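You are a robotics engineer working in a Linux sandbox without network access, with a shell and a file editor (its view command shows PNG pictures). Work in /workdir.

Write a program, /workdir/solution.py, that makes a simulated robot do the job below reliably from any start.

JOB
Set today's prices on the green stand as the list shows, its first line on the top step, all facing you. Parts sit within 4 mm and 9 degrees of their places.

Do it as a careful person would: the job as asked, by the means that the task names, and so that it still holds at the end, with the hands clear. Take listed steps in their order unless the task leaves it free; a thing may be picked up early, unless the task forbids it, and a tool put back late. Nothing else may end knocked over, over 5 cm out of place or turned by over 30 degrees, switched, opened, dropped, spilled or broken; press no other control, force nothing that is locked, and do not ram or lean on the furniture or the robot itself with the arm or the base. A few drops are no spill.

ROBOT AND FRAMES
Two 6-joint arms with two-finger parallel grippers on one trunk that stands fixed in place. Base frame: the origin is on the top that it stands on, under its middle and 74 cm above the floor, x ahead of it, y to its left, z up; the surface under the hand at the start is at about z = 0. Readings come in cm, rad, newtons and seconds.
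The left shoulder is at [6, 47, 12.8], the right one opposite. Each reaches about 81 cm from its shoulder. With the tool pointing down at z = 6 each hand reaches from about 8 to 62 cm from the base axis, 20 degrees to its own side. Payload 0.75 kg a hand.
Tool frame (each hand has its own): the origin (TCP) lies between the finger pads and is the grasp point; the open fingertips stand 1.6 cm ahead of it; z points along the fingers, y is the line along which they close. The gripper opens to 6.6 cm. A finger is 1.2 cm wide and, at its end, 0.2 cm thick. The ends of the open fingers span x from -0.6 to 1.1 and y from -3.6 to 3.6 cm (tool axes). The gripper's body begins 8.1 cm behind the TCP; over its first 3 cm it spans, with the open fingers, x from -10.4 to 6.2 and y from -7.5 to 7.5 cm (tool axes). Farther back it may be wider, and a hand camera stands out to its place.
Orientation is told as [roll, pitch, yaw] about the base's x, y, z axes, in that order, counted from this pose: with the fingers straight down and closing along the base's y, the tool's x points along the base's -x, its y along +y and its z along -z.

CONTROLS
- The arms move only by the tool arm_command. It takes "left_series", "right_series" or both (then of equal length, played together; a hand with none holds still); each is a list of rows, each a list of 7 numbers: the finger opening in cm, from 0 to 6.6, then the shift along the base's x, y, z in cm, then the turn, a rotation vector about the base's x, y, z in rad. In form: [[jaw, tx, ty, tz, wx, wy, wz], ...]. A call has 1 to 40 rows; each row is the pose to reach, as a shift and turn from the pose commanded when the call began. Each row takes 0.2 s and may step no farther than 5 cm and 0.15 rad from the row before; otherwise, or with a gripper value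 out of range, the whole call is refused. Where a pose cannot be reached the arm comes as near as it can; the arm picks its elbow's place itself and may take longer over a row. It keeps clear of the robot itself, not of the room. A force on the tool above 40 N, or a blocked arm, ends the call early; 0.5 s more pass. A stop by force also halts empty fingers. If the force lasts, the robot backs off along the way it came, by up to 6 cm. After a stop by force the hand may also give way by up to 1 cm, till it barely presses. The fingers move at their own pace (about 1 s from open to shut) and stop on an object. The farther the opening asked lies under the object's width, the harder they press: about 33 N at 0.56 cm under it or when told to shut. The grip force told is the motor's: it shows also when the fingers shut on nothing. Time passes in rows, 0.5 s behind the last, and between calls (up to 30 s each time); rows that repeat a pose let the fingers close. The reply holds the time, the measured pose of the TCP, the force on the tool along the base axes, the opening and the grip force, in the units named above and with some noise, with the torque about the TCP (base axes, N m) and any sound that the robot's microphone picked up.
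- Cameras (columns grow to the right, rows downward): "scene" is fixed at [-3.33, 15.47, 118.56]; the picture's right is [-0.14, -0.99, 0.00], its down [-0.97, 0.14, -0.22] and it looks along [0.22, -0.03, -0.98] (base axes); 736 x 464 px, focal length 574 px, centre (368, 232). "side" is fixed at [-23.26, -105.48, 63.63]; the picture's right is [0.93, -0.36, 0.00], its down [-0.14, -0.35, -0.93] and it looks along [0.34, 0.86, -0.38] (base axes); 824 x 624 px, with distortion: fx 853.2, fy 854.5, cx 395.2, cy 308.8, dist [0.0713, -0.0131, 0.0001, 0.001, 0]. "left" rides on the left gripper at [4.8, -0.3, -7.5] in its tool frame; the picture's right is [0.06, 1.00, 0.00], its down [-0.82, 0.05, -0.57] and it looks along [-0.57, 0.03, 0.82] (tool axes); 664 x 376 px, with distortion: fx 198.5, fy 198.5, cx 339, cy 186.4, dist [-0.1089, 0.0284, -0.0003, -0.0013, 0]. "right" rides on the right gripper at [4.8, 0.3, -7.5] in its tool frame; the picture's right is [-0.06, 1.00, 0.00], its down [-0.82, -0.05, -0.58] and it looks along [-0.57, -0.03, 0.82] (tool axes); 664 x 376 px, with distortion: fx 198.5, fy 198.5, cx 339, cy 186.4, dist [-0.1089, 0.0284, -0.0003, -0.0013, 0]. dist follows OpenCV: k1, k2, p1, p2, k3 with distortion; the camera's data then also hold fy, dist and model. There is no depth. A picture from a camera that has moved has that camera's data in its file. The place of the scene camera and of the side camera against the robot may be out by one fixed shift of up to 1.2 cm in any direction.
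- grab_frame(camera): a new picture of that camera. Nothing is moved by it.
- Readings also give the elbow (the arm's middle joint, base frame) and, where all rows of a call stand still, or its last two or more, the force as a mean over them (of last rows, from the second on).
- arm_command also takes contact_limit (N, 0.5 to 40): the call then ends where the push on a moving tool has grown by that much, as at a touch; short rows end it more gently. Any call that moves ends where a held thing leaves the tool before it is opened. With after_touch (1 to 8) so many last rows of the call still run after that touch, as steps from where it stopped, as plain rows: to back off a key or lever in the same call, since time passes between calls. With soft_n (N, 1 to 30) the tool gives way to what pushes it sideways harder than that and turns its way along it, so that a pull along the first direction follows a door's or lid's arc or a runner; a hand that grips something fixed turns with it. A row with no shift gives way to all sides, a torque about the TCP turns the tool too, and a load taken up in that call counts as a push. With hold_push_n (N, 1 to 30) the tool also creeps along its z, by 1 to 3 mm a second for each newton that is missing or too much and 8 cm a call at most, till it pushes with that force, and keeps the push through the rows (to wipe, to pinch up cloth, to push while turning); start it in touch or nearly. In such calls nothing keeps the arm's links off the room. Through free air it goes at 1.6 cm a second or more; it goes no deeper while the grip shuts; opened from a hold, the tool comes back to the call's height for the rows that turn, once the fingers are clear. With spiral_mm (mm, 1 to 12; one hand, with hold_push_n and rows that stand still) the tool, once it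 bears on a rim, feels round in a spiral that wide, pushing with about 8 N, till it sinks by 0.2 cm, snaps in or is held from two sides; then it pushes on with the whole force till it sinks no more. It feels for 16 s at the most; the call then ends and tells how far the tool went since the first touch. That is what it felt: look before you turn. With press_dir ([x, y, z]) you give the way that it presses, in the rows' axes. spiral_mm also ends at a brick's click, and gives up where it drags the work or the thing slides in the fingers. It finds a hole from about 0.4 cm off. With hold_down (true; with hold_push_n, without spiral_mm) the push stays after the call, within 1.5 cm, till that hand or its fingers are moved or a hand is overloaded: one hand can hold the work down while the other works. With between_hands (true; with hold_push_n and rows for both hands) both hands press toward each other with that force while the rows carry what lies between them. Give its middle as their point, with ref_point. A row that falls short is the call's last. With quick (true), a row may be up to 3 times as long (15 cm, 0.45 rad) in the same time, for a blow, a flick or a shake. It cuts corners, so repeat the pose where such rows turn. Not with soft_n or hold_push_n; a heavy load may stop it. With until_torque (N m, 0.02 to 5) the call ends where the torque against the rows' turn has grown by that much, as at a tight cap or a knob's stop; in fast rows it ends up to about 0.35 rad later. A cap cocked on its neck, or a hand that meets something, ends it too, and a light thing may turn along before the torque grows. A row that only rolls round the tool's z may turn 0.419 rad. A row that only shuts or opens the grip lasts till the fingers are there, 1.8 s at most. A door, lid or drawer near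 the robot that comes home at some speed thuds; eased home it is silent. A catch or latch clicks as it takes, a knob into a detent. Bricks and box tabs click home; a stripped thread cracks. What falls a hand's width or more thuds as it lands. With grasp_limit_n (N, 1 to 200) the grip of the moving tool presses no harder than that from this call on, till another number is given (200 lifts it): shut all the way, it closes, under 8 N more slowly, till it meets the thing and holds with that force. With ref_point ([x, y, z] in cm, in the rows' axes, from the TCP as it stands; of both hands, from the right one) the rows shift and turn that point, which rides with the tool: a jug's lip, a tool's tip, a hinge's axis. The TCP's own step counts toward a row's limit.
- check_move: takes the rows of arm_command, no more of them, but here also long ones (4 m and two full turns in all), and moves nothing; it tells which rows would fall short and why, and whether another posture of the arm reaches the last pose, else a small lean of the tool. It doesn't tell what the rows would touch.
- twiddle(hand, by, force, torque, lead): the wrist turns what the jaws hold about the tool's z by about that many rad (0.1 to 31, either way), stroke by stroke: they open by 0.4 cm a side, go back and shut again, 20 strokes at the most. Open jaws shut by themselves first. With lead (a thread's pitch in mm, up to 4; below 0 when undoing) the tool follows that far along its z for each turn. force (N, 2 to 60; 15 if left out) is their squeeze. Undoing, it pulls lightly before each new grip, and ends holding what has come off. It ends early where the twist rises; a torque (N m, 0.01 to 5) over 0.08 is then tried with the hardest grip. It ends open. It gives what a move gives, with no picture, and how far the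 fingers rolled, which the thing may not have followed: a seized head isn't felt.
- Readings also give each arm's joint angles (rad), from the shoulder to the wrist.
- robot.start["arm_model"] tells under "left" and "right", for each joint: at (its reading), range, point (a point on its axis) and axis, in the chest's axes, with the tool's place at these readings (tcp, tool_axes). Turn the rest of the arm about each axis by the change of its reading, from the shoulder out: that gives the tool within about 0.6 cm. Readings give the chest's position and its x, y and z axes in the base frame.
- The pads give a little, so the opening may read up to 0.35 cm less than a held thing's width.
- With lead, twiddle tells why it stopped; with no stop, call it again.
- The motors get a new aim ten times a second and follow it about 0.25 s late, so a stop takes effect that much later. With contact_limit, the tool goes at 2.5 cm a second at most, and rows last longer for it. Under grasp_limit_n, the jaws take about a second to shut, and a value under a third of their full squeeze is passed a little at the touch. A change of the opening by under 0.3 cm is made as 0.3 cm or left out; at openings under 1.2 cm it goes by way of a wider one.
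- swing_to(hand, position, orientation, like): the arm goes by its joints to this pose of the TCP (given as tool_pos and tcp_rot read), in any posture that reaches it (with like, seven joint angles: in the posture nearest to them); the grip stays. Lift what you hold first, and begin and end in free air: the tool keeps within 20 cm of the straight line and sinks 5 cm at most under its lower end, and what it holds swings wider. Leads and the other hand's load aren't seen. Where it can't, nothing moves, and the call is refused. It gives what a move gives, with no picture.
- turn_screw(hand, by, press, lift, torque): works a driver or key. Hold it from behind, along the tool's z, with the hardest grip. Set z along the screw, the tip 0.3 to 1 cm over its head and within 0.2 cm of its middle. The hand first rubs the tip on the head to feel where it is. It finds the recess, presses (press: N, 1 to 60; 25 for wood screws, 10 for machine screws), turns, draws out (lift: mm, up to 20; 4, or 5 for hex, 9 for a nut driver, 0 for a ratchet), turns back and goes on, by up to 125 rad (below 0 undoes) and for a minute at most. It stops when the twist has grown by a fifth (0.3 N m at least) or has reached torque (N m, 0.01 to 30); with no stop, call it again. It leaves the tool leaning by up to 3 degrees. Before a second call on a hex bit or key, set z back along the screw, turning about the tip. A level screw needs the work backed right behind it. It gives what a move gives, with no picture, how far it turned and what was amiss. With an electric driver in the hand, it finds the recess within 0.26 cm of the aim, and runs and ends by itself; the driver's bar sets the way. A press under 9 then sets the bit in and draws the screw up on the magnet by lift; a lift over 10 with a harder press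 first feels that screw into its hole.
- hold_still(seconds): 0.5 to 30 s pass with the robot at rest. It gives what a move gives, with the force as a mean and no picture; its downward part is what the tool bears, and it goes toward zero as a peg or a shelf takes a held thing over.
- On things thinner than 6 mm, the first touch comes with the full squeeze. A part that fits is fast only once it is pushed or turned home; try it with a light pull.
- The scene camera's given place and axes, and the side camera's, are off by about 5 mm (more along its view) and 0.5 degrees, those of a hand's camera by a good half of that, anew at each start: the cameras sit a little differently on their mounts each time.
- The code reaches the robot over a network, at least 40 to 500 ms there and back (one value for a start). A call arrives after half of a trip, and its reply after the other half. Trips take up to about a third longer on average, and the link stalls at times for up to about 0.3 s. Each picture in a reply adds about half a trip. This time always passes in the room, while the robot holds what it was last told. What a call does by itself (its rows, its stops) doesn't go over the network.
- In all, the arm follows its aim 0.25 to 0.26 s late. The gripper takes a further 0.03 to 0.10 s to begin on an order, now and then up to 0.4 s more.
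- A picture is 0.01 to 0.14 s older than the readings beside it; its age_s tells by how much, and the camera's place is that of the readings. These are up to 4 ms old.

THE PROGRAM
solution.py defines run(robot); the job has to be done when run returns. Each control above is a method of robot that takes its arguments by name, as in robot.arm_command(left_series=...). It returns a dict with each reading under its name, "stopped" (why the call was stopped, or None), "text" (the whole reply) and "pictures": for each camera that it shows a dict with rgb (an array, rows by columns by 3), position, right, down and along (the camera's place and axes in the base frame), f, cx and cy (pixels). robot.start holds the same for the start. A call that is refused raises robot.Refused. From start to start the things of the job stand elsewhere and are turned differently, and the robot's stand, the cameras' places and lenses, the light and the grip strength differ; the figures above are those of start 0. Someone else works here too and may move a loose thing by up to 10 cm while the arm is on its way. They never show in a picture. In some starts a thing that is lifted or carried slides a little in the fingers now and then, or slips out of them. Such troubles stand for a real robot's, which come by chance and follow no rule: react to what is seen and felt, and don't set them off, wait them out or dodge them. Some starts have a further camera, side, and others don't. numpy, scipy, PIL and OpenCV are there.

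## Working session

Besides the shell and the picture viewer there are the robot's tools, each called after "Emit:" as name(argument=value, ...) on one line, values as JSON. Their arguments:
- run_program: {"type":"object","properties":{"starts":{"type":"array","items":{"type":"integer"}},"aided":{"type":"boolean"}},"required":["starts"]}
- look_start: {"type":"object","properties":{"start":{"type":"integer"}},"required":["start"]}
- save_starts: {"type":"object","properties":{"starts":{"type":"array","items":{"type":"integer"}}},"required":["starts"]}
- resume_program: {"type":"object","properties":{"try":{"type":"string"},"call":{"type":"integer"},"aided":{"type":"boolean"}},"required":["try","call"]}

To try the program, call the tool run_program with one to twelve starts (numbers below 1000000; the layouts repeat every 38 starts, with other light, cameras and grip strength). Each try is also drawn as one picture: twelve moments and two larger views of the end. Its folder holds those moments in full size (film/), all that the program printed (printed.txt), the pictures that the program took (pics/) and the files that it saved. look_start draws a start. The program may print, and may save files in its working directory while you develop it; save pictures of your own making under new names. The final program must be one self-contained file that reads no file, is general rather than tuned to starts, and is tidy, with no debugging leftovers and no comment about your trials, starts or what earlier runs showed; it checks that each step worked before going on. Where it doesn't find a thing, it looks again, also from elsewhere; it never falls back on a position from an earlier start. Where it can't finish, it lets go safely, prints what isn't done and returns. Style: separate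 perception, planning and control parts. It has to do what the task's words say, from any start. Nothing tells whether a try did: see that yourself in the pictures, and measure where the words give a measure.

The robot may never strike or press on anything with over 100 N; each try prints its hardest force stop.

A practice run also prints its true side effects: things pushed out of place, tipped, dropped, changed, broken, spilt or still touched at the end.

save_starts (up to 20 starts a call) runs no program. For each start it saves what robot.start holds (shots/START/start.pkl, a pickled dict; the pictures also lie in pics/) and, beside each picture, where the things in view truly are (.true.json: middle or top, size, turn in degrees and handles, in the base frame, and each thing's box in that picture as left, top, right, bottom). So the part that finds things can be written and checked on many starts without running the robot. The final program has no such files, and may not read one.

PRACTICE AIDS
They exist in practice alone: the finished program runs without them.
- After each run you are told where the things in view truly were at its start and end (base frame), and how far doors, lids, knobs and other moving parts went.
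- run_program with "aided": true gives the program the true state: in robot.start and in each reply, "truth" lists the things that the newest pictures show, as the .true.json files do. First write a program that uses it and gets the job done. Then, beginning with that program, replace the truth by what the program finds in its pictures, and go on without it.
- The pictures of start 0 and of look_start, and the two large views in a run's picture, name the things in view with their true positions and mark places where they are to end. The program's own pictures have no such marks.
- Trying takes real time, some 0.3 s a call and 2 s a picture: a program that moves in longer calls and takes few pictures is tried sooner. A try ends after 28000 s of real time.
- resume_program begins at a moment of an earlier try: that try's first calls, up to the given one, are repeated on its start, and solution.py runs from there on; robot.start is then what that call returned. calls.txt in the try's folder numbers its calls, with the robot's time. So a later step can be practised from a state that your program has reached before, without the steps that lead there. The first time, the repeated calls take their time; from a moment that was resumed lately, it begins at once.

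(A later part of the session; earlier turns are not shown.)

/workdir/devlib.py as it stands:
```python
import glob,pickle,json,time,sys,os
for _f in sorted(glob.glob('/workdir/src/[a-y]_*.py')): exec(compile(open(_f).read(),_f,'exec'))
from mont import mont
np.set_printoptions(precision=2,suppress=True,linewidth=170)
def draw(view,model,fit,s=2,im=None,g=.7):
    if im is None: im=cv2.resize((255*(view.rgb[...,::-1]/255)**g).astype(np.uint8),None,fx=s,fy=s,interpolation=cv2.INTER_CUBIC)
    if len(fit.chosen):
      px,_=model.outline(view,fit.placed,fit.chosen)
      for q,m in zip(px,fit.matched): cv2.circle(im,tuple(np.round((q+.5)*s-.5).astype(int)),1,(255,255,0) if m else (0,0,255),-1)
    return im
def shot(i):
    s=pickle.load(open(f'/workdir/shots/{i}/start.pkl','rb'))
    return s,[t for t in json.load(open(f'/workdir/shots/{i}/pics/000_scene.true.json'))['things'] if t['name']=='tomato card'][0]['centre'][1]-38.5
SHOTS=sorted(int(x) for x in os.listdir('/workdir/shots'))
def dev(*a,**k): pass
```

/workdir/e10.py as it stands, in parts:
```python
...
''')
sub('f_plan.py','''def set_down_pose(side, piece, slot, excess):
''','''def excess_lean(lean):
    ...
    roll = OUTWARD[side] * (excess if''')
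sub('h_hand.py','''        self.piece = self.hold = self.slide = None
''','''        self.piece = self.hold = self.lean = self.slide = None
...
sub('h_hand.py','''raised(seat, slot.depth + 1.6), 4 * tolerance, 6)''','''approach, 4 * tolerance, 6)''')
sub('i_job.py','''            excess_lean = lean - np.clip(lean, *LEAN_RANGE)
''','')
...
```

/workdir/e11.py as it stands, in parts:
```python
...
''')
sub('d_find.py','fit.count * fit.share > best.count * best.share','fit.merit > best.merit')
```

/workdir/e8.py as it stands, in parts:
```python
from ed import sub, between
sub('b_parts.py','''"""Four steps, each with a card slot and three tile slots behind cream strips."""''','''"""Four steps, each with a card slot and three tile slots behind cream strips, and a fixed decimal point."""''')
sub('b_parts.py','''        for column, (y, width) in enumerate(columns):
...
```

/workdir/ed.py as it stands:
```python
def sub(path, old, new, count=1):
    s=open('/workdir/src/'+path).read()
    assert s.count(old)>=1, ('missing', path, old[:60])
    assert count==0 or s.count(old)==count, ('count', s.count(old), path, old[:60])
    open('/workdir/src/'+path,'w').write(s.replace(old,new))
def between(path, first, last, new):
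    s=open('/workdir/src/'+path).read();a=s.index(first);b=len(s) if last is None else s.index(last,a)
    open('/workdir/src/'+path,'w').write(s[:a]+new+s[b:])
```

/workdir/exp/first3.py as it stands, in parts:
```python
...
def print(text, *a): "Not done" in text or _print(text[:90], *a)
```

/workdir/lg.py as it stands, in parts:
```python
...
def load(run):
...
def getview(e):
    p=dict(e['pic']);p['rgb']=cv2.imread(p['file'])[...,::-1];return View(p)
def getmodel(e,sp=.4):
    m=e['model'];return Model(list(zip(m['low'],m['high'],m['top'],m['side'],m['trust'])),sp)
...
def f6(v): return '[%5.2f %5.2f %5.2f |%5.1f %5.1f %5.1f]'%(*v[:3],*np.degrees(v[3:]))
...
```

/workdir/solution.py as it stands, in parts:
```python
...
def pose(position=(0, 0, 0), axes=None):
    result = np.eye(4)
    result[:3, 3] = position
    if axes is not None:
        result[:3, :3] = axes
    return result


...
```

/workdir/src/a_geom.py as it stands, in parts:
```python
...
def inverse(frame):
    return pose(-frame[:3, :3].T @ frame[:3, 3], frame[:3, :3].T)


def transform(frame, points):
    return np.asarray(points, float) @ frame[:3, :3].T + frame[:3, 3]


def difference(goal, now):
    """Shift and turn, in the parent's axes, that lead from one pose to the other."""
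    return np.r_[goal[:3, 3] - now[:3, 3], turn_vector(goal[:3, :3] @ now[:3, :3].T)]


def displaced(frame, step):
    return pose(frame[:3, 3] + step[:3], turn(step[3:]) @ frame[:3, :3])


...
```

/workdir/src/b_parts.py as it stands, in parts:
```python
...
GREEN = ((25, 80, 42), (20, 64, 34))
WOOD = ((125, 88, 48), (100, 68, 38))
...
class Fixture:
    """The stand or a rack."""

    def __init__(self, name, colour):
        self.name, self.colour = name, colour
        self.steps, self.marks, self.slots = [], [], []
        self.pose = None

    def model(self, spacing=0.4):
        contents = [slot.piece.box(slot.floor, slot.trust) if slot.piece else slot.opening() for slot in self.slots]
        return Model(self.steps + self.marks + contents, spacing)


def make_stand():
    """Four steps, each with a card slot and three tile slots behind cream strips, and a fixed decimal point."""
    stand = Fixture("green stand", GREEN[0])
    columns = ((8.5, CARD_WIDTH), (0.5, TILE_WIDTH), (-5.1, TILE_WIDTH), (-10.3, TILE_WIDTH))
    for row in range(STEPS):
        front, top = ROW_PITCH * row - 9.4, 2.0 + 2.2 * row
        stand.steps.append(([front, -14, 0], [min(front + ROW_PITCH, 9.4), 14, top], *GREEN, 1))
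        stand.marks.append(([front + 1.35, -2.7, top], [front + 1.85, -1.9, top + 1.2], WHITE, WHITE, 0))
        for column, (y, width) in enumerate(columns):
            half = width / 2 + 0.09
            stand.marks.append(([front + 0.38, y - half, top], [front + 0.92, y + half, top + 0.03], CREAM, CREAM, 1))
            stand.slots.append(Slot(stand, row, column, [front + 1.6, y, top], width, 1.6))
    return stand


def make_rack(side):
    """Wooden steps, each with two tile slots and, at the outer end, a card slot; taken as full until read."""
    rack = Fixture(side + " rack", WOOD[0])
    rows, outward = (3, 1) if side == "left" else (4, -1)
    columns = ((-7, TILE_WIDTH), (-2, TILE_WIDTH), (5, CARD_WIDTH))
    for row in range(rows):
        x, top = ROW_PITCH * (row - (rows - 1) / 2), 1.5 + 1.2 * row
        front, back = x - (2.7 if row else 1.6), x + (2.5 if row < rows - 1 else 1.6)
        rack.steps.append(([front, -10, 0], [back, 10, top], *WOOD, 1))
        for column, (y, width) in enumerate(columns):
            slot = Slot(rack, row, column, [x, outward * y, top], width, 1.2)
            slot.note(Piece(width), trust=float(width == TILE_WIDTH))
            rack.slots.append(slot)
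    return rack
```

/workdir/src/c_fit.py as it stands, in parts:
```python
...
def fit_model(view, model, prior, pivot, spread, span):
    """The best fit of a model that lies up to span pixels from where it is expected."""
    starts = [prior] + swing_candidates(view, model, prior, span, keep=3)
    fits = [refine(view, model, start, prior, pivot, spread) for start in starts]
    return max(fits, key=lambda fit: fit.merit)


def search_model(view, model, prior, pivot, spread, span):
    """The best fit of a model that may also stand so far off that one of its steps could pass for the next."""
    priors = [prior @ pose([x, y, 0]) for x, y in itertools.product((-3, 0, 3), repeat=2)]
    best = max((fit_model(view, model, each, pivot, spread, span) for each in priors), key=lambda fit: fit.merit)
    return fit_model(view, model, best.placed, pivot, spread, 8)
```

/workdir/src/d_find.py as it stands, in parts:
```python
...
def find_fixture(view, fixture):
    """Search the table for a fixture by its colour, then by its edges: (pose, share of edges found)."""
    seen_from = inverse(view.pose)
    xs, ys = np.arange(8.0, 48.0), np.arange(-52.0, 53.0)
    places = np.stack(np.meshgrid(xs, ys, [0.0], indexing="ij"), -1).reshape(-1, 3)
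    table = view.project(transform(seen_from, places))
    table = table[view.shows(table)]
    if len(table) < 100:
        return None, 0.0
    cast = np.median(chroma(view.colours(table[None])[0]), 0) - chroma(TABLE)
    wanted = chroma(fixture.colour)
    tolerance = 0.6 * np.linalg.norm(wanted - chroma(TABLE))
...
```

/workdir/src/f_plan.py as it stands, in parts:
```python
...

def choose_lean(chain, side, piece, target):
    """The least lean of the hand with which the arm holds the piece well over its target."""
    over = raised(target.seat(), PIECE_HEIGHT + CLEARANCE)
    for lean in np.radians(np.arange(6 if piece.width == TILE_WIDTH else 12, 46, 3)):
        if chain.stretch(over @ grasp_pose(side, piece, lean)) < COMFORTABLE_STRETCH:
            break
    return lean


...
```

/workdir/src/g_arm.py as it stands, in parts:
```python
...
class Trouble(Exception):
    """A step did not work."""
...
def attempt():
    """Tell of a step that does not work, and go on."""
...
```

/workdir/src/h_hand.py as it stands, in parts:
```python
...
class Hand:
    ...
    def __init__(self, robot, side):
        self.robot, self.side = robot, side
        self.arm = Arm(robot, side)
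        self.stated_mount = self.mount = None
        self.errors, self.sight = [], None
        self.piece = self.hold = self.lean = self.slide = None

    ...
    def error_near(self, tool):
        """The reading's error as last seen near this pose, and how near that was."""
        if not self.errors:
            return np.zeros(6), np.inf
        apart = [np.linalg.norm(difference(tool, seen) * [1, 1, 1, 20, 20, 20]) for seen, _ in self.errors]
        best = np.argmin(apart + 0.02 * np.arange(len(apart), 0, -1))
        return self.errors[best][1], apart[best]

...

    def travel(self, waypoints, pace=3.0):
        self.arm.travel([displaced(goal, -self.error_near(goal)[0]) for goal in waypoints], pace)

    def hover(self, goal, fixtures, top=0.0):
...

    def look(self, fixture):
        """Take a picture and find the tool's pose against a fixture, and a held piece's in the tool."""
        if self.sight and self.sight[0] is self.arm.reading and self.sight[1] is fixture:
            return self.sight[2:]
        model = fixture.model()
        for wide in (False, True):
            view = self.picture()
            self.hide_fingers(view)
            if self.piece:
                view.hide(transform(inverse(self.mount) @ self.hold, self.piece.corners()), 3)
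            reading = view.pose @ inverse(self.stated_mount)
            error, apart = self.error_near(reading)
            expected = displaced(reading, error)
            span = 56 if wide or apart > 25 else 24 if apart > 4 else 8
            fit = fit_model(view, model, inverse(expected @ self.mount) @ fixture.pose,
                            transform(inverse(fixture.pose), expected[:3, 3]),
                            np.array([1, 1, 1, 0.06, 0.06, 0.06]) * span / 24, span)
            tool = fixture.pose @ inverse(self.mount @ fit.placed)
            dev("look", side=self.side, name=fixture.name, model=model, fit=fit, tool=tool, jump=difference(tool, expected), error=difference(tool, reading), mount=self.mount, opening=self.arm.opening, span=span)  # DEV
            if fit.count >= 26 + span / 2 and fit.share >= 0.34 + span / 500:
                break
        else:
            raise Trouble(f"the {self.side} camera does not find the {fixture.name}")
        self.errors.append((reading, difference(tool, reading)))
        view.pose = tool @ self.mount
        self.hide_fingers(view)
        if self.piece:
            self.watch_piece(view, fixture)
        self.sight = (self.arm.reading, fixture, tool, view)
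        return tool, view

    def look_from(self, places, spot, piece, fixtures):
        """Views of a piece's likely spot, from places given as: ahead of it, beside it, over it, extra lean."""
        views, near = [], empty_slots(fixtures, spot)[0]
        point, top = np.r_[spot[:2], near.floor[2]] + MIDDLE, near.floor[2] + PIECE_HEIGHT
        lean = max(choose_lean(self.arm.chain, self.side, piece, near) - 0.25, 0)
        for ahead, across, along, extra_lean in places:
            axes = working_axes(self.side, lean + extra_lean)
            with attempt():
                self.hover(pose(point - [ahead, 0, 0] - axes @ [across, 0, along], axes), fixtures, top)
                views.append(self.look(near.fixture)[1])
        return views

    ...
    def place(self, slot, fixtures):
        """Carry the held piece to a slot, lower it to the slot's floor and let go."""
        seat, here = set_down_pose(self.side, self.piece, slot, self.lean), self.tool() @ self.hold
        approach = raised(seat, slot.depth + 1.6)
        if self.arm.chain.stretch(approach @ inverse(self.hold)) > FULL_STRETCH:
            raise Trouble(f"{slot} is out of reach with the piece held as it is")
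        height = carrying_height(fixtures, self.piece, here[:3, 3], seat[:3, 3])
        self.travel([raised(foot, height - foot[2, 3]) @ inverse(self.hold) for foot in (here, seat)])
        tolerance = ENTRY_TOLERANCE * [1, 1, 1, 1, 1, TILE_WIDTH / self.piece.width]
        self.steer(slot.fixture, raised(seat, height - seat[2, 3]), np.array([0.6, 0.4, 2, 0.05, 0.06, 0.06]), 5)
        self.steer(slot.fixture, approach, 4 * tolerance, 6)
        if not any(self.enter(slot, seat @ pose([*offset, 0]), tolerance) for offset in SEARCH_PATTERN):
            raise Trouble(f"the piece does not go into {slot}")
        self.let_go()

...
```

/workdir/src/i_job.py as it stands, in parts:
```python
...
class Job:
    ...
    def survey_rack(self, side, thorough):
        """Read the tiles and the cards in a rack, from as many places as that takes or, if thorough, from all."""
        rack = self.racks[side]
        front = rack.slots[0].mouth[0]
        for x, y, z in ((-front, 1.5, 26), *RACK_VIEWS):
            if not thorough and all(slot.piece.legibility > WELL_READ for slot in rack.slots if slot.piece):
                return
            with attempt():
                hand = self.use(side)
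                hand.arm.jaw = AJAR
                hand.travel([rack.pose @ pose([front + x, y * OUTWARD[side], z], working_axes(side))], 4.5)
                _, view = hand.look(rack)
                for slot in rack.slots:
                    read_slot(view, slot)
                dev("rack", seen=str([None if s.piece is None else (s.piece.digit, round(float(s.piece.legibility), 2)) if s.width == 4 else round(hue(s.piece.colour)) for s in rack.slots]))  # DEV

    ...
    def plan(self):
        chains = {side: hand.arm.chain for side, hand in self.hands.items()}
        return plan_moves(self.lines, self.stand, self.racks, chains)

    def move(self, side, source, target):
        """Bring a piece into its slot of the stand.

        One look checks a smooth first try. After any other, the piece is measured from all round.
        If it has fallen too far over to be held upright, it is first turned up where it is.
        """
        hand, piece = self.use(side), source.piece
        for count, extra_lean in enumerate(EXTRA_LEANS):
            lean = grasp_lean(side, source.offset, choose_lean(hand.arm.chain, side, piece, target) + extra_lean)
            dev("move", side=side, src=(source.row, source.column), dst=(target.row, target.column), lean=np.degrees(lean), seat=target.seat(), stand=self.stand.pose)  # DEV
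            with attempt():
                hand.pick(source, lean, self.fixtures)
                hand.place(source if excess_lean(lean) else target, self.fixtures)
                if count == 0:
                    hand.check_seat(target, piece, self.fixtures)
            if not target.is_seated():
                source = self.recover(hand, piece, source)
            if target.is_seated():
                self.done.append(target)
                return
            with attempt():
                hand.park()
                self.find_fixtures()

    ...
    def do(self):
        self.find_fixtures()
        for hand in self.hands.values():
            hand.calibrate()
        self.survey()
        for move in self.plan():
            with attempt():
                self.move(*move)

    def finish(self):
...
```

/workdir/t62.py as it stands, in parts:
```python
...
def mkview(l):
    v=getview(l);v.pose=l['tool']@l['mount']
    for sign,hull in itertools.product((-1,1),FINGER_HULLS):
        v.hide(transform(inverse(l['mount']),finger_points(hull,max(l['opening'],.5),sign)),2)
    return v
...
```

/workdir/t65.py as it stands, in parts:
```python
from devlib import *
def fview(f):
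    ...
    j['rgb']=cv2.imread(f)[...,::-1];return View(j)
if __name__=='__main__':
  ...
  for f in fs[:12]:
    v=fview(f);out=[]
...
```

```bash
cd /workdir && cat > e12.py <<'EOF'
from ed import *
sub('f_plan.py','def choose_lean(chain, side, piece, target):','def choose_lean(stretch, side, piece, target):')
sub('f_plan.py','if chain.stretch(over @ grasp_pose','if stretch(over @ grasp_pose')
sub('h_hand.py','''    def travel(self, waypoints, pace=3.0):
        self.arm.travel([displaced(goal, -self.error_near(goal)[0]) for goal in waypoints], pace)
''','''    def as_read(self, tool):
        return displaced(tool, -self.error_near(tool)[0])

    def stretch(self, tool):
        return self.arm.chain.stretch(self.as_read(tool))

    def travel(self, waypoints, pace=3.0):
        self.arm.travel([self.as_read(goal) for goal in waypoints], pace)
''')
sub('h_hand.py','choose_lean(self.arm.chain,','choose_lean(self.stretch,')
sub('i_job.py','choose_lean(hand.arm.chain,','choose_lean(hand.stretch,')
sub('h_hand.py','if self.arm.chain.stretch(approach','if self.stretch(approach')
sub('h_hand.py','''    def look(self, fixture):
''','''    def look(self, fixture, fitter=fit_model):
''')
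sub('h_hand.py','''            span = 56 if wide or apart > 25 else 24 if apart > 4 else 8
            fit = fit_model(view, model, inverse(expected @ self.mount) @ fixture.pose,
                            transform(inverse(fixture.pose), expected[:3, 3]),
                            np.array([1, 1, 1, 0.06, 0.06, 0.06]) * span / 24, span)
''','''            span = 56 if wide or apart > 25 else 24 if apart > 4 else 8
            fit = fitter(view, model, inverse(expected @ self.mount) @ fixture.pose,
                         transform(inverse(fixture.pose), expected[:3, 3]),
                         np.array([1, 1, 1, 0.06, 0.06, 0.06]) * span / 24, span)
''')
sub('i_job.py','_, view = hand.look(rack)','_, view = hand.look(rack, search_model)')
EOF
python e12.py; cat > t70.py <<'EOF'
"""later survey looks with aliased or good priors"""
from t62 import *
cv2.setNumThreads(1)
part=int(sys.argv[1]);rng=np.random.default_rng(part);res=[]
for d in sorted(glob.glob('/workdir/runs/0[12]*'))[part::2]:
    if not os.path.exists(d+'/log.pkl') or not os.path.isdir(d+'/pics') or int(os.path.basename(d)[:3])<14: continue
    L=load(os.path.basename(d));seen=set()
    for i,(k,e) in enumerate(L):
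        if k=='look' and L[i+1][0]=='rack' and e['fit']['share']>.55:
            first=e['side'] not in seen;seen.add(e['side'])
            if first: continue
            v=mkview(e);m=getmodel(e);tool=inverse(e['mount']@e['fit']['placed']);w=rng.integers(-1,2)
            exp=displaced(tool,-e['jump']+w*np.array([5.2,0,1.2,0,0,0]));sp=e['span']
            fit=search_model(v,m,inverse(exp@e['mount']),exp[:3,3],np.array([1,1,1,.06,.06,.06])*sp/24,sp)
            err=difference(inverse(e['mount']@fit.placed),tool);ok=np.linalg.norm(err[:3])<.5
            res.append((w,ok,fit.share,e['fit']['share']))
            if not ok: print(os.path.basename(d),i,w,sp,f6(err),'%.2f/%.2f'%(fit.share,e['fit']['share']),flush=True)
r=np.array(res,float);print(len(r),[r[r[:,0]==w,1].mean() for w in(-1,0,1)],np.percentile(r[:,3],[0,5,50]))
EOF
export OMP_NUM_THREADS=1 OPENBLAS_NUM_THREADS=1; (timeout 570 python t70.py 0 > o1.txt &  timeout 570 python t70.py 1 > o2.txt; wait); tail -n 12 o1.txt o2.txt
```

```text
==> o1.txt <==
018_start128 103 1 8 [ 5.26 -0.04  1.27 |  0.1   0.3   0.1] 0.41/0.83
018_start128 136 -1 8 [-5.14 -0.02 -1.17 |  0.1   0.3   0.0] 0.45/0.92
018_start134 103 -1 8 [-5.16 -0.05 -1.14 |  0.2   0.2   0.0] 0.45/0.83
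018_start134 112 -1 8 [-5.20  0.01 -1.12 | -0.1   0.2   0.0] 0.64/0.90
018_start134 136 1 8 [ 5.34 -0.01  1.35 |  0.0   0.7   0.1] 0.34/0.85
018_start140 131 1 8 [ 5.28  0.09  1.27 | -0.3   0.4  -0.1] 0.34/0.85
18 [np.float64(0.5), np.float64(1.0), np.float64(0.4)] [0.82 0.82 0.86]

==> o2.txt <==
018_start133 131 1 8 [ 5.30  0.05  1.30 | -0.2   0.5  -0.1] 0.37/0.91
018_start133 144 -1 8 [-5.16 -0.01 -1.16 |  0.0   0.2   0.1] 0.43/0.89
018_start137 98 1 8 [ 5.26 -0.03  1.29 |  0.1   0.3   0.1] 0.42/0.87
018_start137 107 1 24 [ 5.22  0.01  1.25 | -0.0   0.2  -0.0] 0.56/0.94
018_start137 111 -1 8 [-5.13  0.02 -1.03 | -0.1   0.5   0.0] 0.53/0.86
018_start137 139 1 8 [ 4.98  0.01  1.03 | -0.1  -1.2  -0.0] 0.48/0.91
018_start183 103 -1 8 [-5.18 -0.05 -1.23 |  0.1   0.0   0.1] 0.50/0.87
19 [np.float64(0.5714285714285714), np.float64(1.0), np.float64(0.3333333333333333)] [0.82 0.85 0.91]
```

```bash
cd /workdir && cat > t71.py <<'EOF'
from t62 import *
cv2.setNumThreads(1)
part=int(sys.argv[1])
O=[o for o in pickle.load(open('looks.pkl','rb')) if o[0] in('span8','span24')]
O.sort(key=lambda o:o[3]['fit']['share']);O=(O[:90]+O[90::8])[part::2];res=[]
for _,run,i,e in O:
    v=mkview(e);m=getmodel(e);tool=inverse(e['mount']@e['fit']['placed']);exp=displaced(tool,-e['jump'])
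    fit=search_model(v,m,inverse(exp@e['mount']),exp[:3,3],np.array([1,1,1,.06,.06,.06])*56/24,56)
    err=difference(inverse(e['mount']@fit.placed),tool);ok=np.linalg.norm(err[:3])<.5;res.append(ok)
    if not ok: print(run,i,e['name'],f6(err),'%d %.2f/%d %.2f'%(fit.count,fit.share,e['fit']['count'],e['fit']['share']),flush=True)
print(len(res),np.mean(res))
EOF
export OMP_NUM_THREADS=1 OPENBLAS_NUM_THREADS=1; (timeout 570 python t71.py 0 > o1.txt &  timeout 570 python t71.py 1 > o2.txt; wait); tail -n 14 o1.txt o2.txt
```

```text
==> o1.txt <==
91 1.0

==> o2.txt <==
022_start29 1656 right rack [-0.03 -1.69  0.07 |  0.3  -0.5   0.0] 89 0.48/93 0.56
023_start3 3036 green stand [-0.44  0.12  1.97 | -0.2  -3.0  -0.1] 135 0.56/134 0.58
016_start113 1541 green stand [-0.84 -1.28 -0.19 |  3.5  -4.1   0.0] 108 0.51/168 0.89
91 0.967032967032967
```

```bash
cd /workdir && cat > t72.py <<'EOF'
from lg import *
S=[]
for d in sorted(glob.glob('/workdir/runs/0[12]*')):
    if not os.path.exists(d+'/log.pkl') or int(os.path.basename(d)[:3])<14: continue
    L=pickle.load(open(d+'/log.pkl','rb'))
    S+=[(round(e['fit']['share'],2),e['fit']['count'],e['span'],e['name'],os.path.basename(d),i,f6(e['jump'])) for i,(k,e) in enumerate(L) if k=='look']
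S.sort();print(len(S),[sum(s[0]<t for s in S) for t in(.36,.4,.45,.5,.55,.6)]);print(*S[:22],sep='\n')
EOF
python t72.py
```

```text
19843 [0, 1, 7, 32, 97, 260]
(0.39, 126, 56, 'right rack', '026_start301', 21, '[ 2.27 -0.98  0.48 | -1.9   3.1   1.9]')
(0.4, 128, 8, 'left rack', '023_start29', 3527, '[ 0.02 -0.16  0.04 |  0.3   0.1  -0.9]')
(0.43, 98, 56, 'right rack', '014_start37', 2090, '[-0.01  0.01 -0.02 | -0.1   0.1  -0.1]')
(0.44, 101, 8, 'right rack', '014_start37', 2088, '[-0.02 -0.01  0.01 | -0.1   0.2  -0.0]')
(0.44, 103, 56, 'right rack', '014_start37', 2107, '[-0.01 -0.01  0.01 | -0.1   0.1   0.0]')
(0.44, 140, 56, 'right rack', '014_start37', 1751, '[ 0.10  0.17  0.05 | -1.0  -0.8  -0.5]')
(0.44, 142, 24, 'right rack', '014_start37', 1749, '[ 0.10  0.16  0.07 | -0.9  -0.8  -0.5]')
(0.45, 62, 8, 'right rack', '022_start29', 1761, '[-0.06  0.14 -0.11 | -0.4   0.3   0.4]')
(0.45, 74, 8, 'right rack', '022_start29', 880, '[-0.07 -0.05 -0.00 |  0.0  -0.1  -0.1]')
(0.45, 95, 24, 'right rack', '014_start37', 2083, '[-0.03  0.22 -0.04 | -0.1   0.5  -0.9]')
(0.45, 104, 8, 'right rack', '014_start37', 2105, '[-0.01 -0.01  0.01 | -0.1   0.1   0.0]')
(0.46, 57, 24, 'right rack', '022_start29', 867, '[-0.05  0.01 -0.21 | -0.3   0.4   1.0]')
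(0.46, 66, 8, 'right rack', '014_start37', 2128, '[-0.09 -0.03  0.01 |  0.4   0.2   0.2]')
(0.46, 70, 8, 'right rack', '022_start29', 892, '[ 0.07  0.00 -0.05 |  0.3   0.1   0.2]')
(0.46, 76, 8, 'right rack', '022_start29', 886, '[-0.03  0.02  0.01 | -0.2  -0.1  -0.3]')
(0.46, 102, 8, 'right rack', '014_start37', 2122, '[-0.04 -0.02 -0.01 | -0.1   0.3   0.1]')
(0.46, 138, 8, 'left rack', '015_start104', 751, '[ 0.01 -0.00 -0.01 |  0.3   0.1  -0.0]')
(0.47, 76, 8, 'right rack', '022_start29', 1712, '[ 0.05  0.04 -0.06 | -0.1   0.2   0.1]')
(0.47, 122, 8, 'right rack', '014_start37', 2098, '[ 0.00  0.07 -0.04 | -0.3   0.2  -0.3]')
(0.48, 49, 8, 'right rack', '021_start31', 1215, '[-0.02 -0.01  0.03 |  0.0  -0.1  -0.0]')
(0.48, 52, 8, 'right rack', '023_start31', 2460, '[ 0.04 -0.01  0.03 | -0.6  -0.2   0.2]')
(0.48, 60, 8, 'right rack', '022_start26', 1392, '[ 0.16 -0.09  0.03 | -0.8   0.8  -0.2]')
```

```bash
cd /workdir && cat > e13.py <<'EOF'
from ed import *
sub('h_hand.py','def look(self, fixture, fitter=fit_model):','def look(self, fixture):')
sub('i_job.py','hand.look(rack, search_model)','hand.look(rack)')
sub('h_hand.py','for wide in (False, True):','for wide in (fixture not in self.familiar, True):')
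sub('h_hand.py','''            span = 56 if wide or apart > 25 else 24 if apart > 4 else 8
''','''            fitter, span = (search_model, 56) if wide or apart > 25 else (fit_model, 24 if apart > 4 else 8)
''')
sub('h_hand.py','''        self.errors, self.sight = [], None
''','''        self.errors, self.familiar, self.sight = [], set(), None
''')
sub('h_hand.py','''        self.errors.append((reading, difference(tool, reading)))
''','''        self.errors.append((reading, difference(tool, reading)))
        self.familiar.add(fixture)
''')
sub('i_job.py','''        for move in self.plan():
            with attempt():
                self.move(*move)
''','''        for count, move in enumerate(self.plan()):
            if count - len(self.done) > 1:
                raise Trouble("two pieces could not be set, so it is not safe to go on")
            with attempt():
                self.move(*move)
''')
EOF
python e13.py; cat > t73.py <<'EOF'
from t62 import *
cv2.setNumThreads(1)
part=int(sys.argv[1])
O=[o for o in pickle.load(open('looks.pkl','rb')) if o[0].startswith('first')][part::2];res=[]
for _,run,i,e in O:
    v=mkview(e);m=getmodel(e);tool=inverse(e['mount']@e['fit']['placed']);exp=displaced(tool,-e['jump'])
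    fit=search_model(v,m,inverse(exp@e['mount']),exp[:3,3],np.array([1,1,1,.06,.06,.06])*56/24,56)
    err=difference(inverse(e['mount']@fit.placed),tool);ok=np.linalg.norm(err[:3])<.4;res.append((ok,fit.share-e['fit']['share']))
    if not ok: print(run,i,e['name'],f6(err),'%d %.2f/%d %.2f'%(fit.count,fit.share,e['fit']['count'],e['fit']['share']),flush=True)
print(len(res),np.mean(res,0))
EOF
export OMP_NUM_THREADS=1 OPENBLAS_NUM_THREADS=1; (timeout 575 python t73.py 0 > o1.txt &  timeout 575 python t73.py 1 > o2.txt; wait); tail -n 14 o1.txt o2.txt
```

```text
==> o1.txt <==
146 [ 1.   -0.01]

==> o2.txt <==
017_start123 37 left rack [ 0.03  0.56 -0.18 | -1.2   0.0  -1.0] 191 0.72/153 0.65
026_start301 21 right rack [-0.41 -2.74 -0.19 |  3.4  -0.9  -0.7] 325 0.83/126 0.39
145 [ 0.99 -0.01]
```

```bash
cd /workdir && cat > e14.py <<'EOF'
from ed import *
sub('b_parts.py','''    """The stand or a rack."""

    def __init__(self, name, colour):
        self.name, self.colour = name, colour
''','''    """The stand or a rack. Its region is the range of the base's y in which it is looked for."""

    def __init__(self, name, colour, region):
        self.name, self.colour, self.region = name, colour, region
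''')
sub('b_parts.py','Fixture("green stand", GREEN[0])','Fixture("green stand", GREEN[0], (-55, 55))')
sub('b_parts.py','''    rack = Fixture(side + " rack", WOOD[0])
    rows, outward = (3, 1) if side == "left" else (4, -1)
''','''    rows, outward = (3, 1) if side == "left" else (4, -1)
    rack = Fixture(side + " rack", WOOD[0], sorted((0, 55 * outward)))
''')
sub('d_find.py','np.arange(-52.0, 53.0)','np.arange(*fixture.region)')
EOF
python e14.py; python t65.py | head -6; cat > t74.py <<'EOF'
from t62 import *
from t65 import fview
L=load('026_start301');e=L[21][1];rack=make_rack('right');rack.pose=find_fixture(fview('runs/025_start301/pics/004_scene.png'),rack)[0]
stated=inverse(displaced(e['tool'],-e['error']))@getview(e).pose
v=fview('runs/025_start301/pics/016_right.png');v.hidden=mkview(e).hidden;reading=v.pose@inverse(stated)
for f in (fit_model,search_model):
    fit=f(v,rack.model(),inverse(reading@e['mount'])@rack.pose,transform(inverse(rack.pose),reading[:3,3]),np.array([1,1,1,.06,.06,.06])*56/24,56)
    print(f.__name__,fit.count,fit.share,f6(difference(rack.pose@inverse(e['mount']@fit.placed),reading)))
EOF
python t74.py
cat > exp/offset.py <<'EOF'

_find = find_fixture
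_run2 = run
def run(robot):
    a = np.random.default_rng(int(abs(robot.start["left_tool_pos"][0]) * 1000 + robot.start["pictures"]["scene"]["f"])).uniform(0, 6.28)
    off = 3.0 * np.array([np.cos(a), np.sin(a), 0]); print("offset", off.round(1))
    def shifted(view, fixture):
        found, share = _find(view, fixture)
        return (None if found is None else pose(off) @ found), share
    globals()["find_fixture"] = shifted
    _run2(robot)
EOF
cat src/[a-z]_*.py exp/offset.py > solution.py
```

```text
000_scene.png 26.17 2.13 -0.2 s0.92 | 23.11 31.06 -0.2 s0.92 | 25.72 -26.92 -0.2 s0.89
000_side.png 24.52 4.28 0.0 s0.95 | 21.83 32.66 0.7 s0.59 | 23.84 -23.96 0.5 s0.58
004_scene.png 26.17 2.13 -0.2 s0.92 | 23.11 31.06 -0.2 s0.95 | 25.71 -26.91 -0.2 s0.91
038_scene.png 26.16 2.13 -0.2 s0.83 | 23.17 36.20 -1.3 s0.24 | 25.71 -26.91 -0.2 s0.91
039_side.png 24.51 4.28 0.1 s0.84 | 21.81 32.72 0.8 s0.60 | 23.85 -23.98 0.1 s0.59
111_scene.png 26.17 2.13 -0.2 s0.91 | 23.11 31.06 -0.2 s0.88 | 25.71 -26.91 -0.2 s0.92
fit_model 235 0.6167979002624672 [-2.40 -3.56 -0.93 |  1.2   5.1   1.2]
search_model 313 0.8005115089514067 [ 2.01 -3.74  0.26 |  1.5   2.5   1.4]
```

Emit:
run_program(starts=[403,411,416,406,409,391,381,415], aided=true)

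```text
start 403: the program ran to its end; ended at 792 s after 529 calls; force stops 0; side effects: none; picture: runs/027_start403/film.png
truly, at the start (base frame, cm): tomato card middle [26.2, 43.5, 5.7], turned -90.0 degrees; number one tile middle [21.0, 36.5, 4.5], turned -90.0 degrees; number two tile middle [15.8, -11.5, 3.3], turned -90.0 degrees; number five tile middle [21.0, 31.5, 4.5], turned -90.0 degrees; aubergine card middle [26.2, -23.5, 5.7], turned -90.0 degrees; number one tile middle [21.0, -11.5, 4.5], turned -90.0 degrees; number four tile middle [15.8, 36.5, 3.3], turned -90.0 degrees; number zero tile middle [15.8, 31.5, 3.3], turned -90.0 degrees; carrot card middle [21.0, 43.5, 4.5], turned -90.0 degrees; number zero tile middle [15.8, -16.5, 3.3], turned -90.0 degrees; number seven tile middle [31.4, -16.5, 6.9], turned -90.0 degrees; number five tile middle [26.2, -11.5, 5.7], turned -90.0 degrees; lime card middle [21.0, -23.5, 4.5], turned -90.0 degrees; number zero tile middle [26.2, -16.5, 5.7], turned -90.0 degrees; number eight tile middle [26.2, 36.5, 5.7], turned -90.0 degrees; number zero tile middle [31.4, -11.5, 6.9], turned -90.0 degrees
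truly, at the end (base frame, cm): tomato card middle [31.9, 18.5, 10.0], turned -90.0 degrees; number one tile middle [31.8, 10.4, 10.0], turned -90.0 degrees; number two tile middle [31.8, 5.0, 10.0], turned -90.0 degrees; number five tile middle [21.4, -0.3, 5.6], turned -90.0 degrees; aubergine card middle [26.6, 18.4, 7.8], turned -90.0 degrees; number one tile middle [26.6, 10.4, 7.8], turned -90.0 degrees; number four tile middle [26.5, 4.9, 7.8], turned -90.0 degrees; number zero tile middle [21.4, 10.6, 5.6], turned -90.0 degrees; carrot card middle [21.4, 18.5, 5.6], turned -90.0 degrees; number zero tile middle [16.2, -0.4, 3.4], turned -90.0 degrees; number seven tile middle [21.4, 4.8, 5.6], turned -90.0 degrees; number five tile middle [31.8, -0.3, 10.0], turned -90.0 degrees; lime card middle [16.3, 18.5, 3.4], turned -90.0 degrees; number zero tile middle [16.3, 10.5, 3.4], turned -90.0 degrees; number eight tile middle [16.2, 4.9, 3.4], turned -90.0 degrees; number zero tile middle [26.7, -0.3, 7.8], turned -90.0 degrees
offset [-0.7 -2.9  0. ]
The prices are set.
cpu 53

start 411: the program ran to its end; ended at 746 s after 558 calls; force stops 0; side effects: none; picture: runs/027_start411/film.png
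truly, at the start (base frame, cm): tomato card middle [26.2, 28.5, 5.7], turned -90.0 degrees; number one tile middle [21.0, 21.5, 4.5], turned -90.0 degrees; number two tile middle [15.8, -26.5, 3.3], turned -90.0 degrees; number five tile middle [21.0, 16.5, 4.5], turned -90.0 degrees; aubergine card middle [26.2, -38.5, 5.7], turned -90.0 degrees; number one tile middle [21.0, -26.5, 4.5], turned -90.0 degrees; number four tile middle [15.8, 21.5, 3.3], turned -90.0 degrees; number zero tile middle [15.8, 16.5, 3.3], turned -90.0 degrees; carrot card middle [21.0, 28.5, 4.5], turned -90.0 degrees; number zero tile middle [15.8, -31.5, 3.3], turned -90.0 degrees; number seven tile middle [31.4, -31.5, 6.9], turned -90.0 degrees; number five tile middle [26.2, -26.5, 5.7], turned -90.0 degrees; lime card middle [21.0, -38.5, 4.5], turned -90.0 degrees; number zero tile middle [26.2, -31.5, 5.7], turned -90.0 degrees; number eight tile middle [26.2, 21.5, 5.7], turned -90.0 degrees; number zero tile middle [31.4, -26.5, 6.9], turned -90.0 degrees
truly, at the end (base frame, cm): tomato card middle [31.8, 3.5, 10.0], turned -90.0 degrees; number one tile middle [26.6, -4.4, 7.8], turned -90.0 degrees; number two tile middle [31.8, -10.1, 10.0], turned -90.0 degrees; number five tile middle [21.3, -15.2, 5.6], turned -90.0 degrees; aubergine card middle [26.6, 3.4, 7.8], turned -90.0 degrees; number one tile middle [31.8, -4.5, 10.0], turned -90.0 degrees; number four tile middle [26.6, -10.1, 7.8], turned -90.0 degrees; number zero tile middle [16.2, -4.4, 3.4], turned -90.0 degrees; carrot card middle [21.4, 3.6, 5.6], turned -90.0 degrees; number zero tile middle [21.3, -4.6, 5.6], turned -90.0 degrees; number seven tile middle [21.5, -10.1, 5.6], turned -90.0 degrees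; number five tile middle [31.7, -15.4, 10.0], turned -90.0 degrees; lime card middle [16.2, 3.4, 3.4], turned -90.0 degrees; number zero tile middle [16.2, -15.2, 3.4], turned -91.0 degrees; number eight tile middle [16.2, -10.1, 3.4], turned -90.0 degrees; number zero tile middle [26.6, -15.4, 7.8], turned -90.0 degrees
offset [ 2.9 -0.6  0. ]
The prices are set.
cpu 56

start 416: the program ran to its end; ended at 949 s after 586 calls; force stops 0; side effects: none; picture: runs/027_start416/film.png
truly, at the start (base frame, cm): tomato card middle [26.2, 43.5, 5.7], turned -90.0 degrees; number one tile middle [21.0, 36.5, 4.5], turned -90.0 degrees; number two tile middle [15.8, -11.5, 3.3], turned -90.0 degrees; number five tile middle [21.0, 31.5, 4.5], turned -90.0 degrees; aubergine card middle [26.2, -23.5, 5.7], turned -90.0 degrees; number one tile middle [21.0, -11.5, 4.5], turned -90.0 degrees; number four tile middle [15.8, 36.5, 3.3], turned -90.0 degrees; number zero tile middle [15.8, 31.5, 3.3], turned -90.0 degrees; carrot card middle [21.0, 43.5, 4.5], turned -90.0 degrees; number zero tile middle [15.8, -16.5, 3.3], turned -90.0 degrees; number seven tile middle [31.4, -16.5, 6.9], turned -90.0 degrees; number five tile middle [26.2, -11.5, 5.7], turned -90.0 degrees; lime card middle [21.0, -23.5, 4.5], turned -90.0 degrees; number zero tile middle [26.2, -16.5, 5.7], turned -90.0 degrees; number eight tile middle [26.2, 36.5, 5.7], turned -90.0 degrees; number zero tile middle [31.4, -11.5, 6.9], turned -90.0 degrees
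truly, at the end (base frame, cm): tomato card middle [31.8, 18.6, 10.0], turned -90.0 degrees; number one tile middle [31.8, 10.6, 10.0], turned -90.0 degrees; number two tile middle [31.8, 4.8, 10.0], turned -91.0 degrees; number five tile middle [31.9, -0.3, 10.0], turned -90.0 degrees; aubergine card middle [26.6, 18.4, 7.8], turned -90.0 degrees; number one tile middle [26.5, 10.5, 7.8], turned -90.0 degrees; number four tile middle [26.6, 5.0, 7.8], turned -90.0 degrees; number zero tile middle [21.4, 10.6, 5.6], turned -90.0 degrees; carrot card middle [21.3, 18.5, 5.6], turned -90.0 degrees; number zero tile middle [16.2, -0.2, 3.4], turned -90.0 degrees; number seven tile middle [21.4, 4.9, 5.6], turned -90.0 degrees; number five tile middle [21.4, -0.3, 5.6], turned -90.0 degrees; lime card middle [16.2, 18.5, 3.4], turned -90.0 degrees; number zero tile middle [16.2, 10.5, 3.4], turned -90.0 degrees; number eight tile middle [16.2, 4.9, 3.4], turned -90.0 degrees; number zero tile middle [26.6, -0.3, 7.8], turned -90.0 degrees
offset [2.4 1.9 0. ]
The prices are set.
cpu 78

start 406: the program ran to its end; ended at 839 s after 542 calls; force stops 0; side effects: none; picture: runs/027_start406/film.png
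truly, at the start (base frame, cm): tomato card middle [26.2, 33.5, 5.7], turned -90.0 degrees; number one tile middle [21.0, 26.5, 4.5], turned -90.0 degrees; number two tile middle [15.8, -21.5, 3.3], turned -90.0 degrees; number five tile middle [21.0, 21.5, 4.5], turned -90.0 degrees; aubergine card middle [26.2, -33.5, 5.7], turned -90.0 degrees; number one tile middle [21.0, -21.5, 4.5], turned -90.0 degrees; number four tile middle [15.8, 26.5, 3.3], turned -90.0 degrees; number zero tile middle [15.8, 21.5, 3.3], turned -90.0 degrees; carrot card middle [21.0, 33.5, 4.5], turned -90.0 degrees; number zero tile middle [15.8, -26.5, 3.3], turned -90.0 degrees; number seven tile middle [31.4, -26.5, 6.9], turned -90.0 degrees; number five tile middle [26.2, -21.5, 5.7], turned -90.0 degrees; lime card middle [21.0, -33.5, 4.5], turned -90.0 degrees; number zero tile middle [26.2, -26.5, 5.7], turned -90.0 degrees; number eight tile middle [26.2, 26.5, 5.7], turned -90.0 degrees; number zero tile middle [31.4, -21.5, 6.9], turned -90.0 degrees
truly, at the end (base frame, cm): tomato card middle [31.8, 8.6, 10.0], turned -90.0 degrees; number one tile middle [31.7, 0.6, 10.0], turned -90.0 degrees; number two tile middle [31.7, -5.2, 10.0], turned -90.0 degrees; number five tile middle [21.4, -10.2, 5.6], turned -90.0 degrees; aubergine card middle [26.6, 8.5, 7.8], turned -90.0 degrees; number one tile middle [26.5, 0.5, 7.8], turned -90.0 degrees; number four tile middle [26.6, -5.0, 7.8], turned -90.0 degrees; number zero tile middle [21.4, 0.4, 5.6], turned -90.0 degrees; carrot card middle [21.4, 8.6, 5.6], turned -90.0 degrees; number zero tile middle [16.2, -10.4, 3.4], turned -90.0 degrees; number seven tile middle [21.4, -5.2, 5.6], turned -90.0 degrees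; number five tile middle [31.7, -10.4, 10.0], turned -90.0 degrees; lime card middle [16.2, 8.4, 3.4], turned -90.0 degrees; number zero tile middle [16.1, 0.5, 3.4], turned -90.0 degrees; number eight tile middle [16.2, -5.0, 3.4], turned -90.0 degrees; number zero tile middle [26.6, -10.3, 7.8], turned -90.0 degrees
offset [3.  0.2 0. ]
The prices are set.
cpu 57

start 409: the program ran to its end; ended at 1022 s after 561 calls; force stops 0; side effects: none; picture: runs/027_start409/film.png
truly, at the start (base frame, cm): tomato card middle [26.2, 43.5, 5.7], turned -90.0 degrees; number one tile middle [21.0, 36.5, 4.5], turned -90.0 degrees; number two tile middle [15.8, -11.5, 3.3], turned -90.0 degrees; number five tile middle [21.0, 31.5, 4.5], turned -90.0 degrees; aubergine card middle [26.2, -23.5, 5.7], turned -90.0 degrees; number one tile middle [21.0, -11.5, 4.5], turned -90.0 degrees; number four tile middle [15.8, 36.5, 3.3], turned -90.0 degrees; number zero tile middle [15.8, 31.5, 3.3], turned -90.0 degrees; carrot card middle [21.0, 43.5, 4.5], turned -90.0 degrees; number zero tile middle [15.8, -16.5, 3.3], turned -90.0 degrees; number seven tile middle [31.4, -16.5, 6.9], turned -90.0 degrees; number five tile middle [26.2, -11.5, 5.7], turned -90.0 degrees; lime card middle [21.0, -23.5, 4.5], turned -90.0 degrees; number zero tile middle [26.2, -16.5, 5.7], turned -90.0 degrees; number eight tile middle [26.2, 36.5, 5.7], turned -90.0 degrees; number zero tile middle [31.4, -11.5, 6.9], turned -90.0 degrees
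truly, at the end (base frame, cm): tomato card middle [31.8, 18.5, 10.0], turned -90.0 degrees; number one tile middle [31.8, 10.5, 10.0], turned -90.0 degrees; number two tile middle [31.8, 4.9, 10.0], turned -90.0 degrees; number five tile middle [21.2, -0.3, 5.6], turned -90.0 degrees; aubergine card middle [26.5, 18.5, 7.8], turned -90.0 degrees; number one tile middle [26.7, 10.4, 7.8], turned -90.0 degrees; number four tile middle [26.6, 4.9, 7.8], turned -90.0 degrees; number zero tile middle [21.6, 10.6, 5.6], turned -90.0 degrees; carrot card middle [21.5, 18.6, 5.6], turned -90.0 degrees; number zero tile middle [16.2, -0.3, 3.4], turned -90.0 degrees; number seven tile middle [21.4, 4.9, 5.6], turned -90.0 degrees; number five tile middle [31.9, -0.2, 10.0], turned -90.0 degrees; lime card middle [16.2, 18.5, 3.4], turned -90.0 degrees; number zero tile middle [16.0, 10.5, 3.4], turned -90.0 degrees; number eight tile middle [16.2, 5.0, 3.4], turned -90.0 degrees; number zero tile middle [26.6, -0.3, 7.8], turned -90.0 degrees
offset [ 2.4 -1.7  0. ]
A step failed: the piece is not seen to sit in slot 2 of step 1 of the green stand.
A step failed: the piece is not seen to sit in slot 4 of step 2 of the green stand.
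A step failed: the piece is not seen to sit in slot 2 of step 2 of the green stand.
The prices are set.
cpu 67

start 391: the program ran to its end; ended at 817 s after 517 calls; force stops 0; side effects: none; picture: runs/027_start391/film.png
truly, at the start (base frame, cm): tomato card middle [26.2, 33.5, 5.7], turned -90.0 degrees; number one tile middle [21.0, 26.5, 4.5], turned -90.0 degrees; number two tile middle [15.8, -21.5, 3.3], turned -90.0 degrees; number five tile middle [21.0, 21.5, 4.5], turned -90.0 degrees; aubergine card middle [26.2, -33.5, 5.7], turned -90.0 degrees; number one tile middle [21.0, -21.5, 4.5], turned -90.0 degrees; number four tile middle [15.8, 26.5, 3.3], turned -90.0 degrees; number zero tile middle [15.8, 21.5, 3.3], turned -90.0 degrees; carrot card middle [21.0, 33.5, 4.5], turned -90.0 degrees; number zero tile middle [15.8, -26.5, 3.3], turned -90.0 degrees; number seven tile middle [31.4, -26.5, 6.9], turned -90.0 degrees; number five tile middle [26.2, -21.5, 5.7], turned -90.0 degrees; lime card middle [21.0, -33.5, 4.5], turned -90.0 degrees; number zero tile middle [26.2, -26.5, 5.7], turned -90.0 degrees; number eight tile middle [26.2, 26.5, 5.7], turned -90.0 degrees; number zero tile middle [31.4, -21.5, 6.9], turned -90.0 degrees
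truly, at the end (base frame, cm): tomato card middle [31.8, 8.5, 10.0], turned -90.0 degrees; number one tile middle [26.7, 0.6, 7.8], turned -90.0 degrees; number two tile middle [31.8, -5.1, 10.0], turned -90.0 degrees; number five tile middle [21.4, -10.3, 5.6], turned -90.0 degrees; aubergine card middle [26.6, 8.5, 7.8], turned -90.0 degrees; number one tile middle [31.8, 0.4, 10.0], turned -90.0 degrees; number four tile middle [26.6, -5.0, 7.8], turned -90.0 degrees; number zero tile middle [16.1, 0.5, 3.4], turned -90.0 degrees; carrot card middle [21.4, 8.5, 5.6], turned -90.0 degrees; number zero tile middle [26.6, -10.3, 7.8], turned -90.0 degrees; number seven tile middle [21.5, -5.2, 5.6], turned -90.0 degrees; number five tile middle [31.6, -10.3, 10.0], turned -90.0 degrees; lime card middle [16.2, 8.4, 3.4], turned -90.0 degrees; number zero tile middle [16.3, -10.3, 3.4], turned -90.0 degrees; number eight tile middle [16.2, -5.0, 3.4], turned -90.0 degrees; number zero tile middle [21.3, 0.4, 5.6], turned -90.0 degrees
offset [ 0.2 -3.   0. ]
A step failed: the piece is not seen to sit in slot 4 of step 4 of the green stand.
The prices are set.
cpu 58

start 381: the program ran to its end; ended at 750 s after 531 calls; force stops 0; side effects: none; picture: runs/027_start381/film.png
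truly, at the start (base frame, cm): tomato card middle [26.2, 43.5, 5.7], turned -90.0 degrees; number one tile middle [21.0, 36.5, 4.5], turned -90.0 degrees; number two tile middle [15.8, -11.5, 3.3], turned -90.0 degrees; number five tile middle [21.0, 31.5, 4.5], turned -90.0 degrees; aubergine card middle [26.2, -23.5, 5.7], turned -90.0 degrees; number one tile middle [21.0, -11.5, 4.5], turned -90.0 degrees; number four tile middle [15.8, 36.5, 3.3], turned -90.0 degrees; number zero tile middle [15.8, 31.5, 3.3], turned -90.0 degrees; carrot card middle [21.0, 43.5, 4.5], turned -90.0 degrees; number zero tile middle [15.8, -16.5, 3.3], turned -90.0 degrees; number seven tile middle [31.4, -16.5, 6.9], turned -90.0 degrees; number five tile middle [26.2, -11.5, 5.7], turned -90.0 degrees; lime card middle [21.0, -23.5, 4.5], turned -90.0 degrees; number zero tile middle [26.2, -16.5, 5.7], turned -90.0 degrees; number eight tile middle [26.2, 36.5, 5.7], turned -90.0 degrees; number zero tile middle [31.4, -11.5, 6.9], turned -90.0 degrees
truly, at the end (base frame, cm): tomato card middle [31.8, 18.5, 10.0], turned -90.0 degrees; number one tile middle [31.7, 10.6, 10.0], turned -90.0 degrees; number two tile middle [31.8, 4.9, 10.0], turned -90.0 degrees; number five tile middle [21.3, -0.3, 5.6], turned -90.0 degrees; aubergine card middle [26.6, 18.4, 7.8], turned -90.0 degrees; number one tile middle [26.5, 10.9, 8.1], turned -90.0 degrees; number four tile middle [26.6, 4.9, 7.8], turned -90.0 degrees; number zero tile middle [21.4, 10.5, 5.6], turned -90.0 degrees; carrot card middle [21.4, 18.5, 5.6], turned -90.0 degrees; number zero tile middle [16.3, -0.3, 3.4], turned -90.0 degrees; number seven tile middle [21.5, 4.9, 5.6], turned -90.0 degrees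; number five tile middle [31.9, -0.3, 10.0], turned -90.0 degrees; lime card middle [16.2, 18.6, 3.4], turned -90.0 degrees; number zero tile middle [16.2, 10.4, 3.4], turned -90.0 degrees; number eight tile middle [16.3, 4.9, 3.4], turned -90.0 degrees; number zero tile middle [26.6, -0.2, 7.8], turned -90.0 degrees
offset [-1.7 -2.5  0. ]
A step failed: the piece is not seen to sit in slot 2 of step 3 of the green stand.
A step failed: the lost piece is not seen standing where the fingers could take it.
Not done: slot 2 of step 3 of the green stand is empty.
cpu 67

start 415: the program ran to its end; ended at 729 s after 520 calls; force stops 0; side effects: none; picture: runs/027_start415/film.png
truly, at the start (base frame, cm): tomato card middle [26.2, 38.5, 5.7], turned -90.0 degrees; number one tile middle [21.0, 31.5, 4.5], turned -90.0 degrees; number two tile middle [15.8, -16.5, 3.3], turned -90.0 degrees; number five tile middle [21.0, 26.5, 4.5], turned -90.0 degrees; aubergine card middle [26.2, -28.5, 5.7], turned -90.0 degrees; number one tile middle [21.0, -16.5, 4.5], turned -90.0 degrees; number four tile middle [15.8, 31.5, 3.3], turned -90.0 degrees; number zero tile middle [15.8, 26.5, 3.3], turned -90.0 degrees; carrot card middle [21.0, 38.5, 4.5], turned -90.0 degrees; number zero tile middle [15.8, -21.5, 3.3], turned -90.0 degrees; number seven tile middle [31.4, -21.5, 6.9], turned -90.0 degrees; number five tile middle [26.2, -16.5, 5.7], turned -90.0 degrees; lime card middle [21.0, -28.5, 4.5], turned -90.0 degrees; number zero tile middle [26.2, -21.5, 5.7], turned -90.0 degrees; number eight tile middle [26.2, 31.5, 5.7], turned -90.0 degrees; number zero tile middle [31.4, -16.5, 6.9], turned -90.0 degrees
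truly, at the end (base frame, cm): tomato card middle [31.8, 13.5, 10.0], turned -90.0 degrees; number one tile middle [31.8, 5.5, 10.0], turned -90.0 degrees; number two tile middle [31.8, -0.1, 10.0], turned -90.0 degrees; number five tile middle [21.6, -5.2, 5.6], turned -90.0 degrees; aubergine card middle [26.6, 13.6, 7.8], turned -90.0 degrees; number one tile middle [26.6, 5.6, 7.8], turned -90.0 degrees; number four tile middle [26.6, -0.1, 7.8], turned -90.0 degrees; number zero tile middle [21.3, 5.5, 5.6], turned -90.0 degrees; carrot card middle [21.4, 13.6, 5.6], turned -90.0 degrees; number zero tile middle [16.2, -5.3, 3.4], turned -90.0 degrees; number seven tile middle [21.6, -0.2, 5.6], turned -90.0 degrees; number five tile middle [31.8, -5.3, 10.0], turned -90.0 degrees; lime card middle [16.2, 13.4, 3.4], turned -90.0 degrees; number zero tile middle [16.3, 5.5, 3.4], turned -90.0 degrees; number eight tile middle [16.3, 0.0, 3.4], turned -90.0 degrees; number zero tile middle [26.6, -5.4, 7.8], turned -90.0 degrees
offset [-0.3  3.   0. ]
A step failed: the piece is not seen to sit in slot 4 of step 2 of the green stand.
The prices are set.
cpu 62
```

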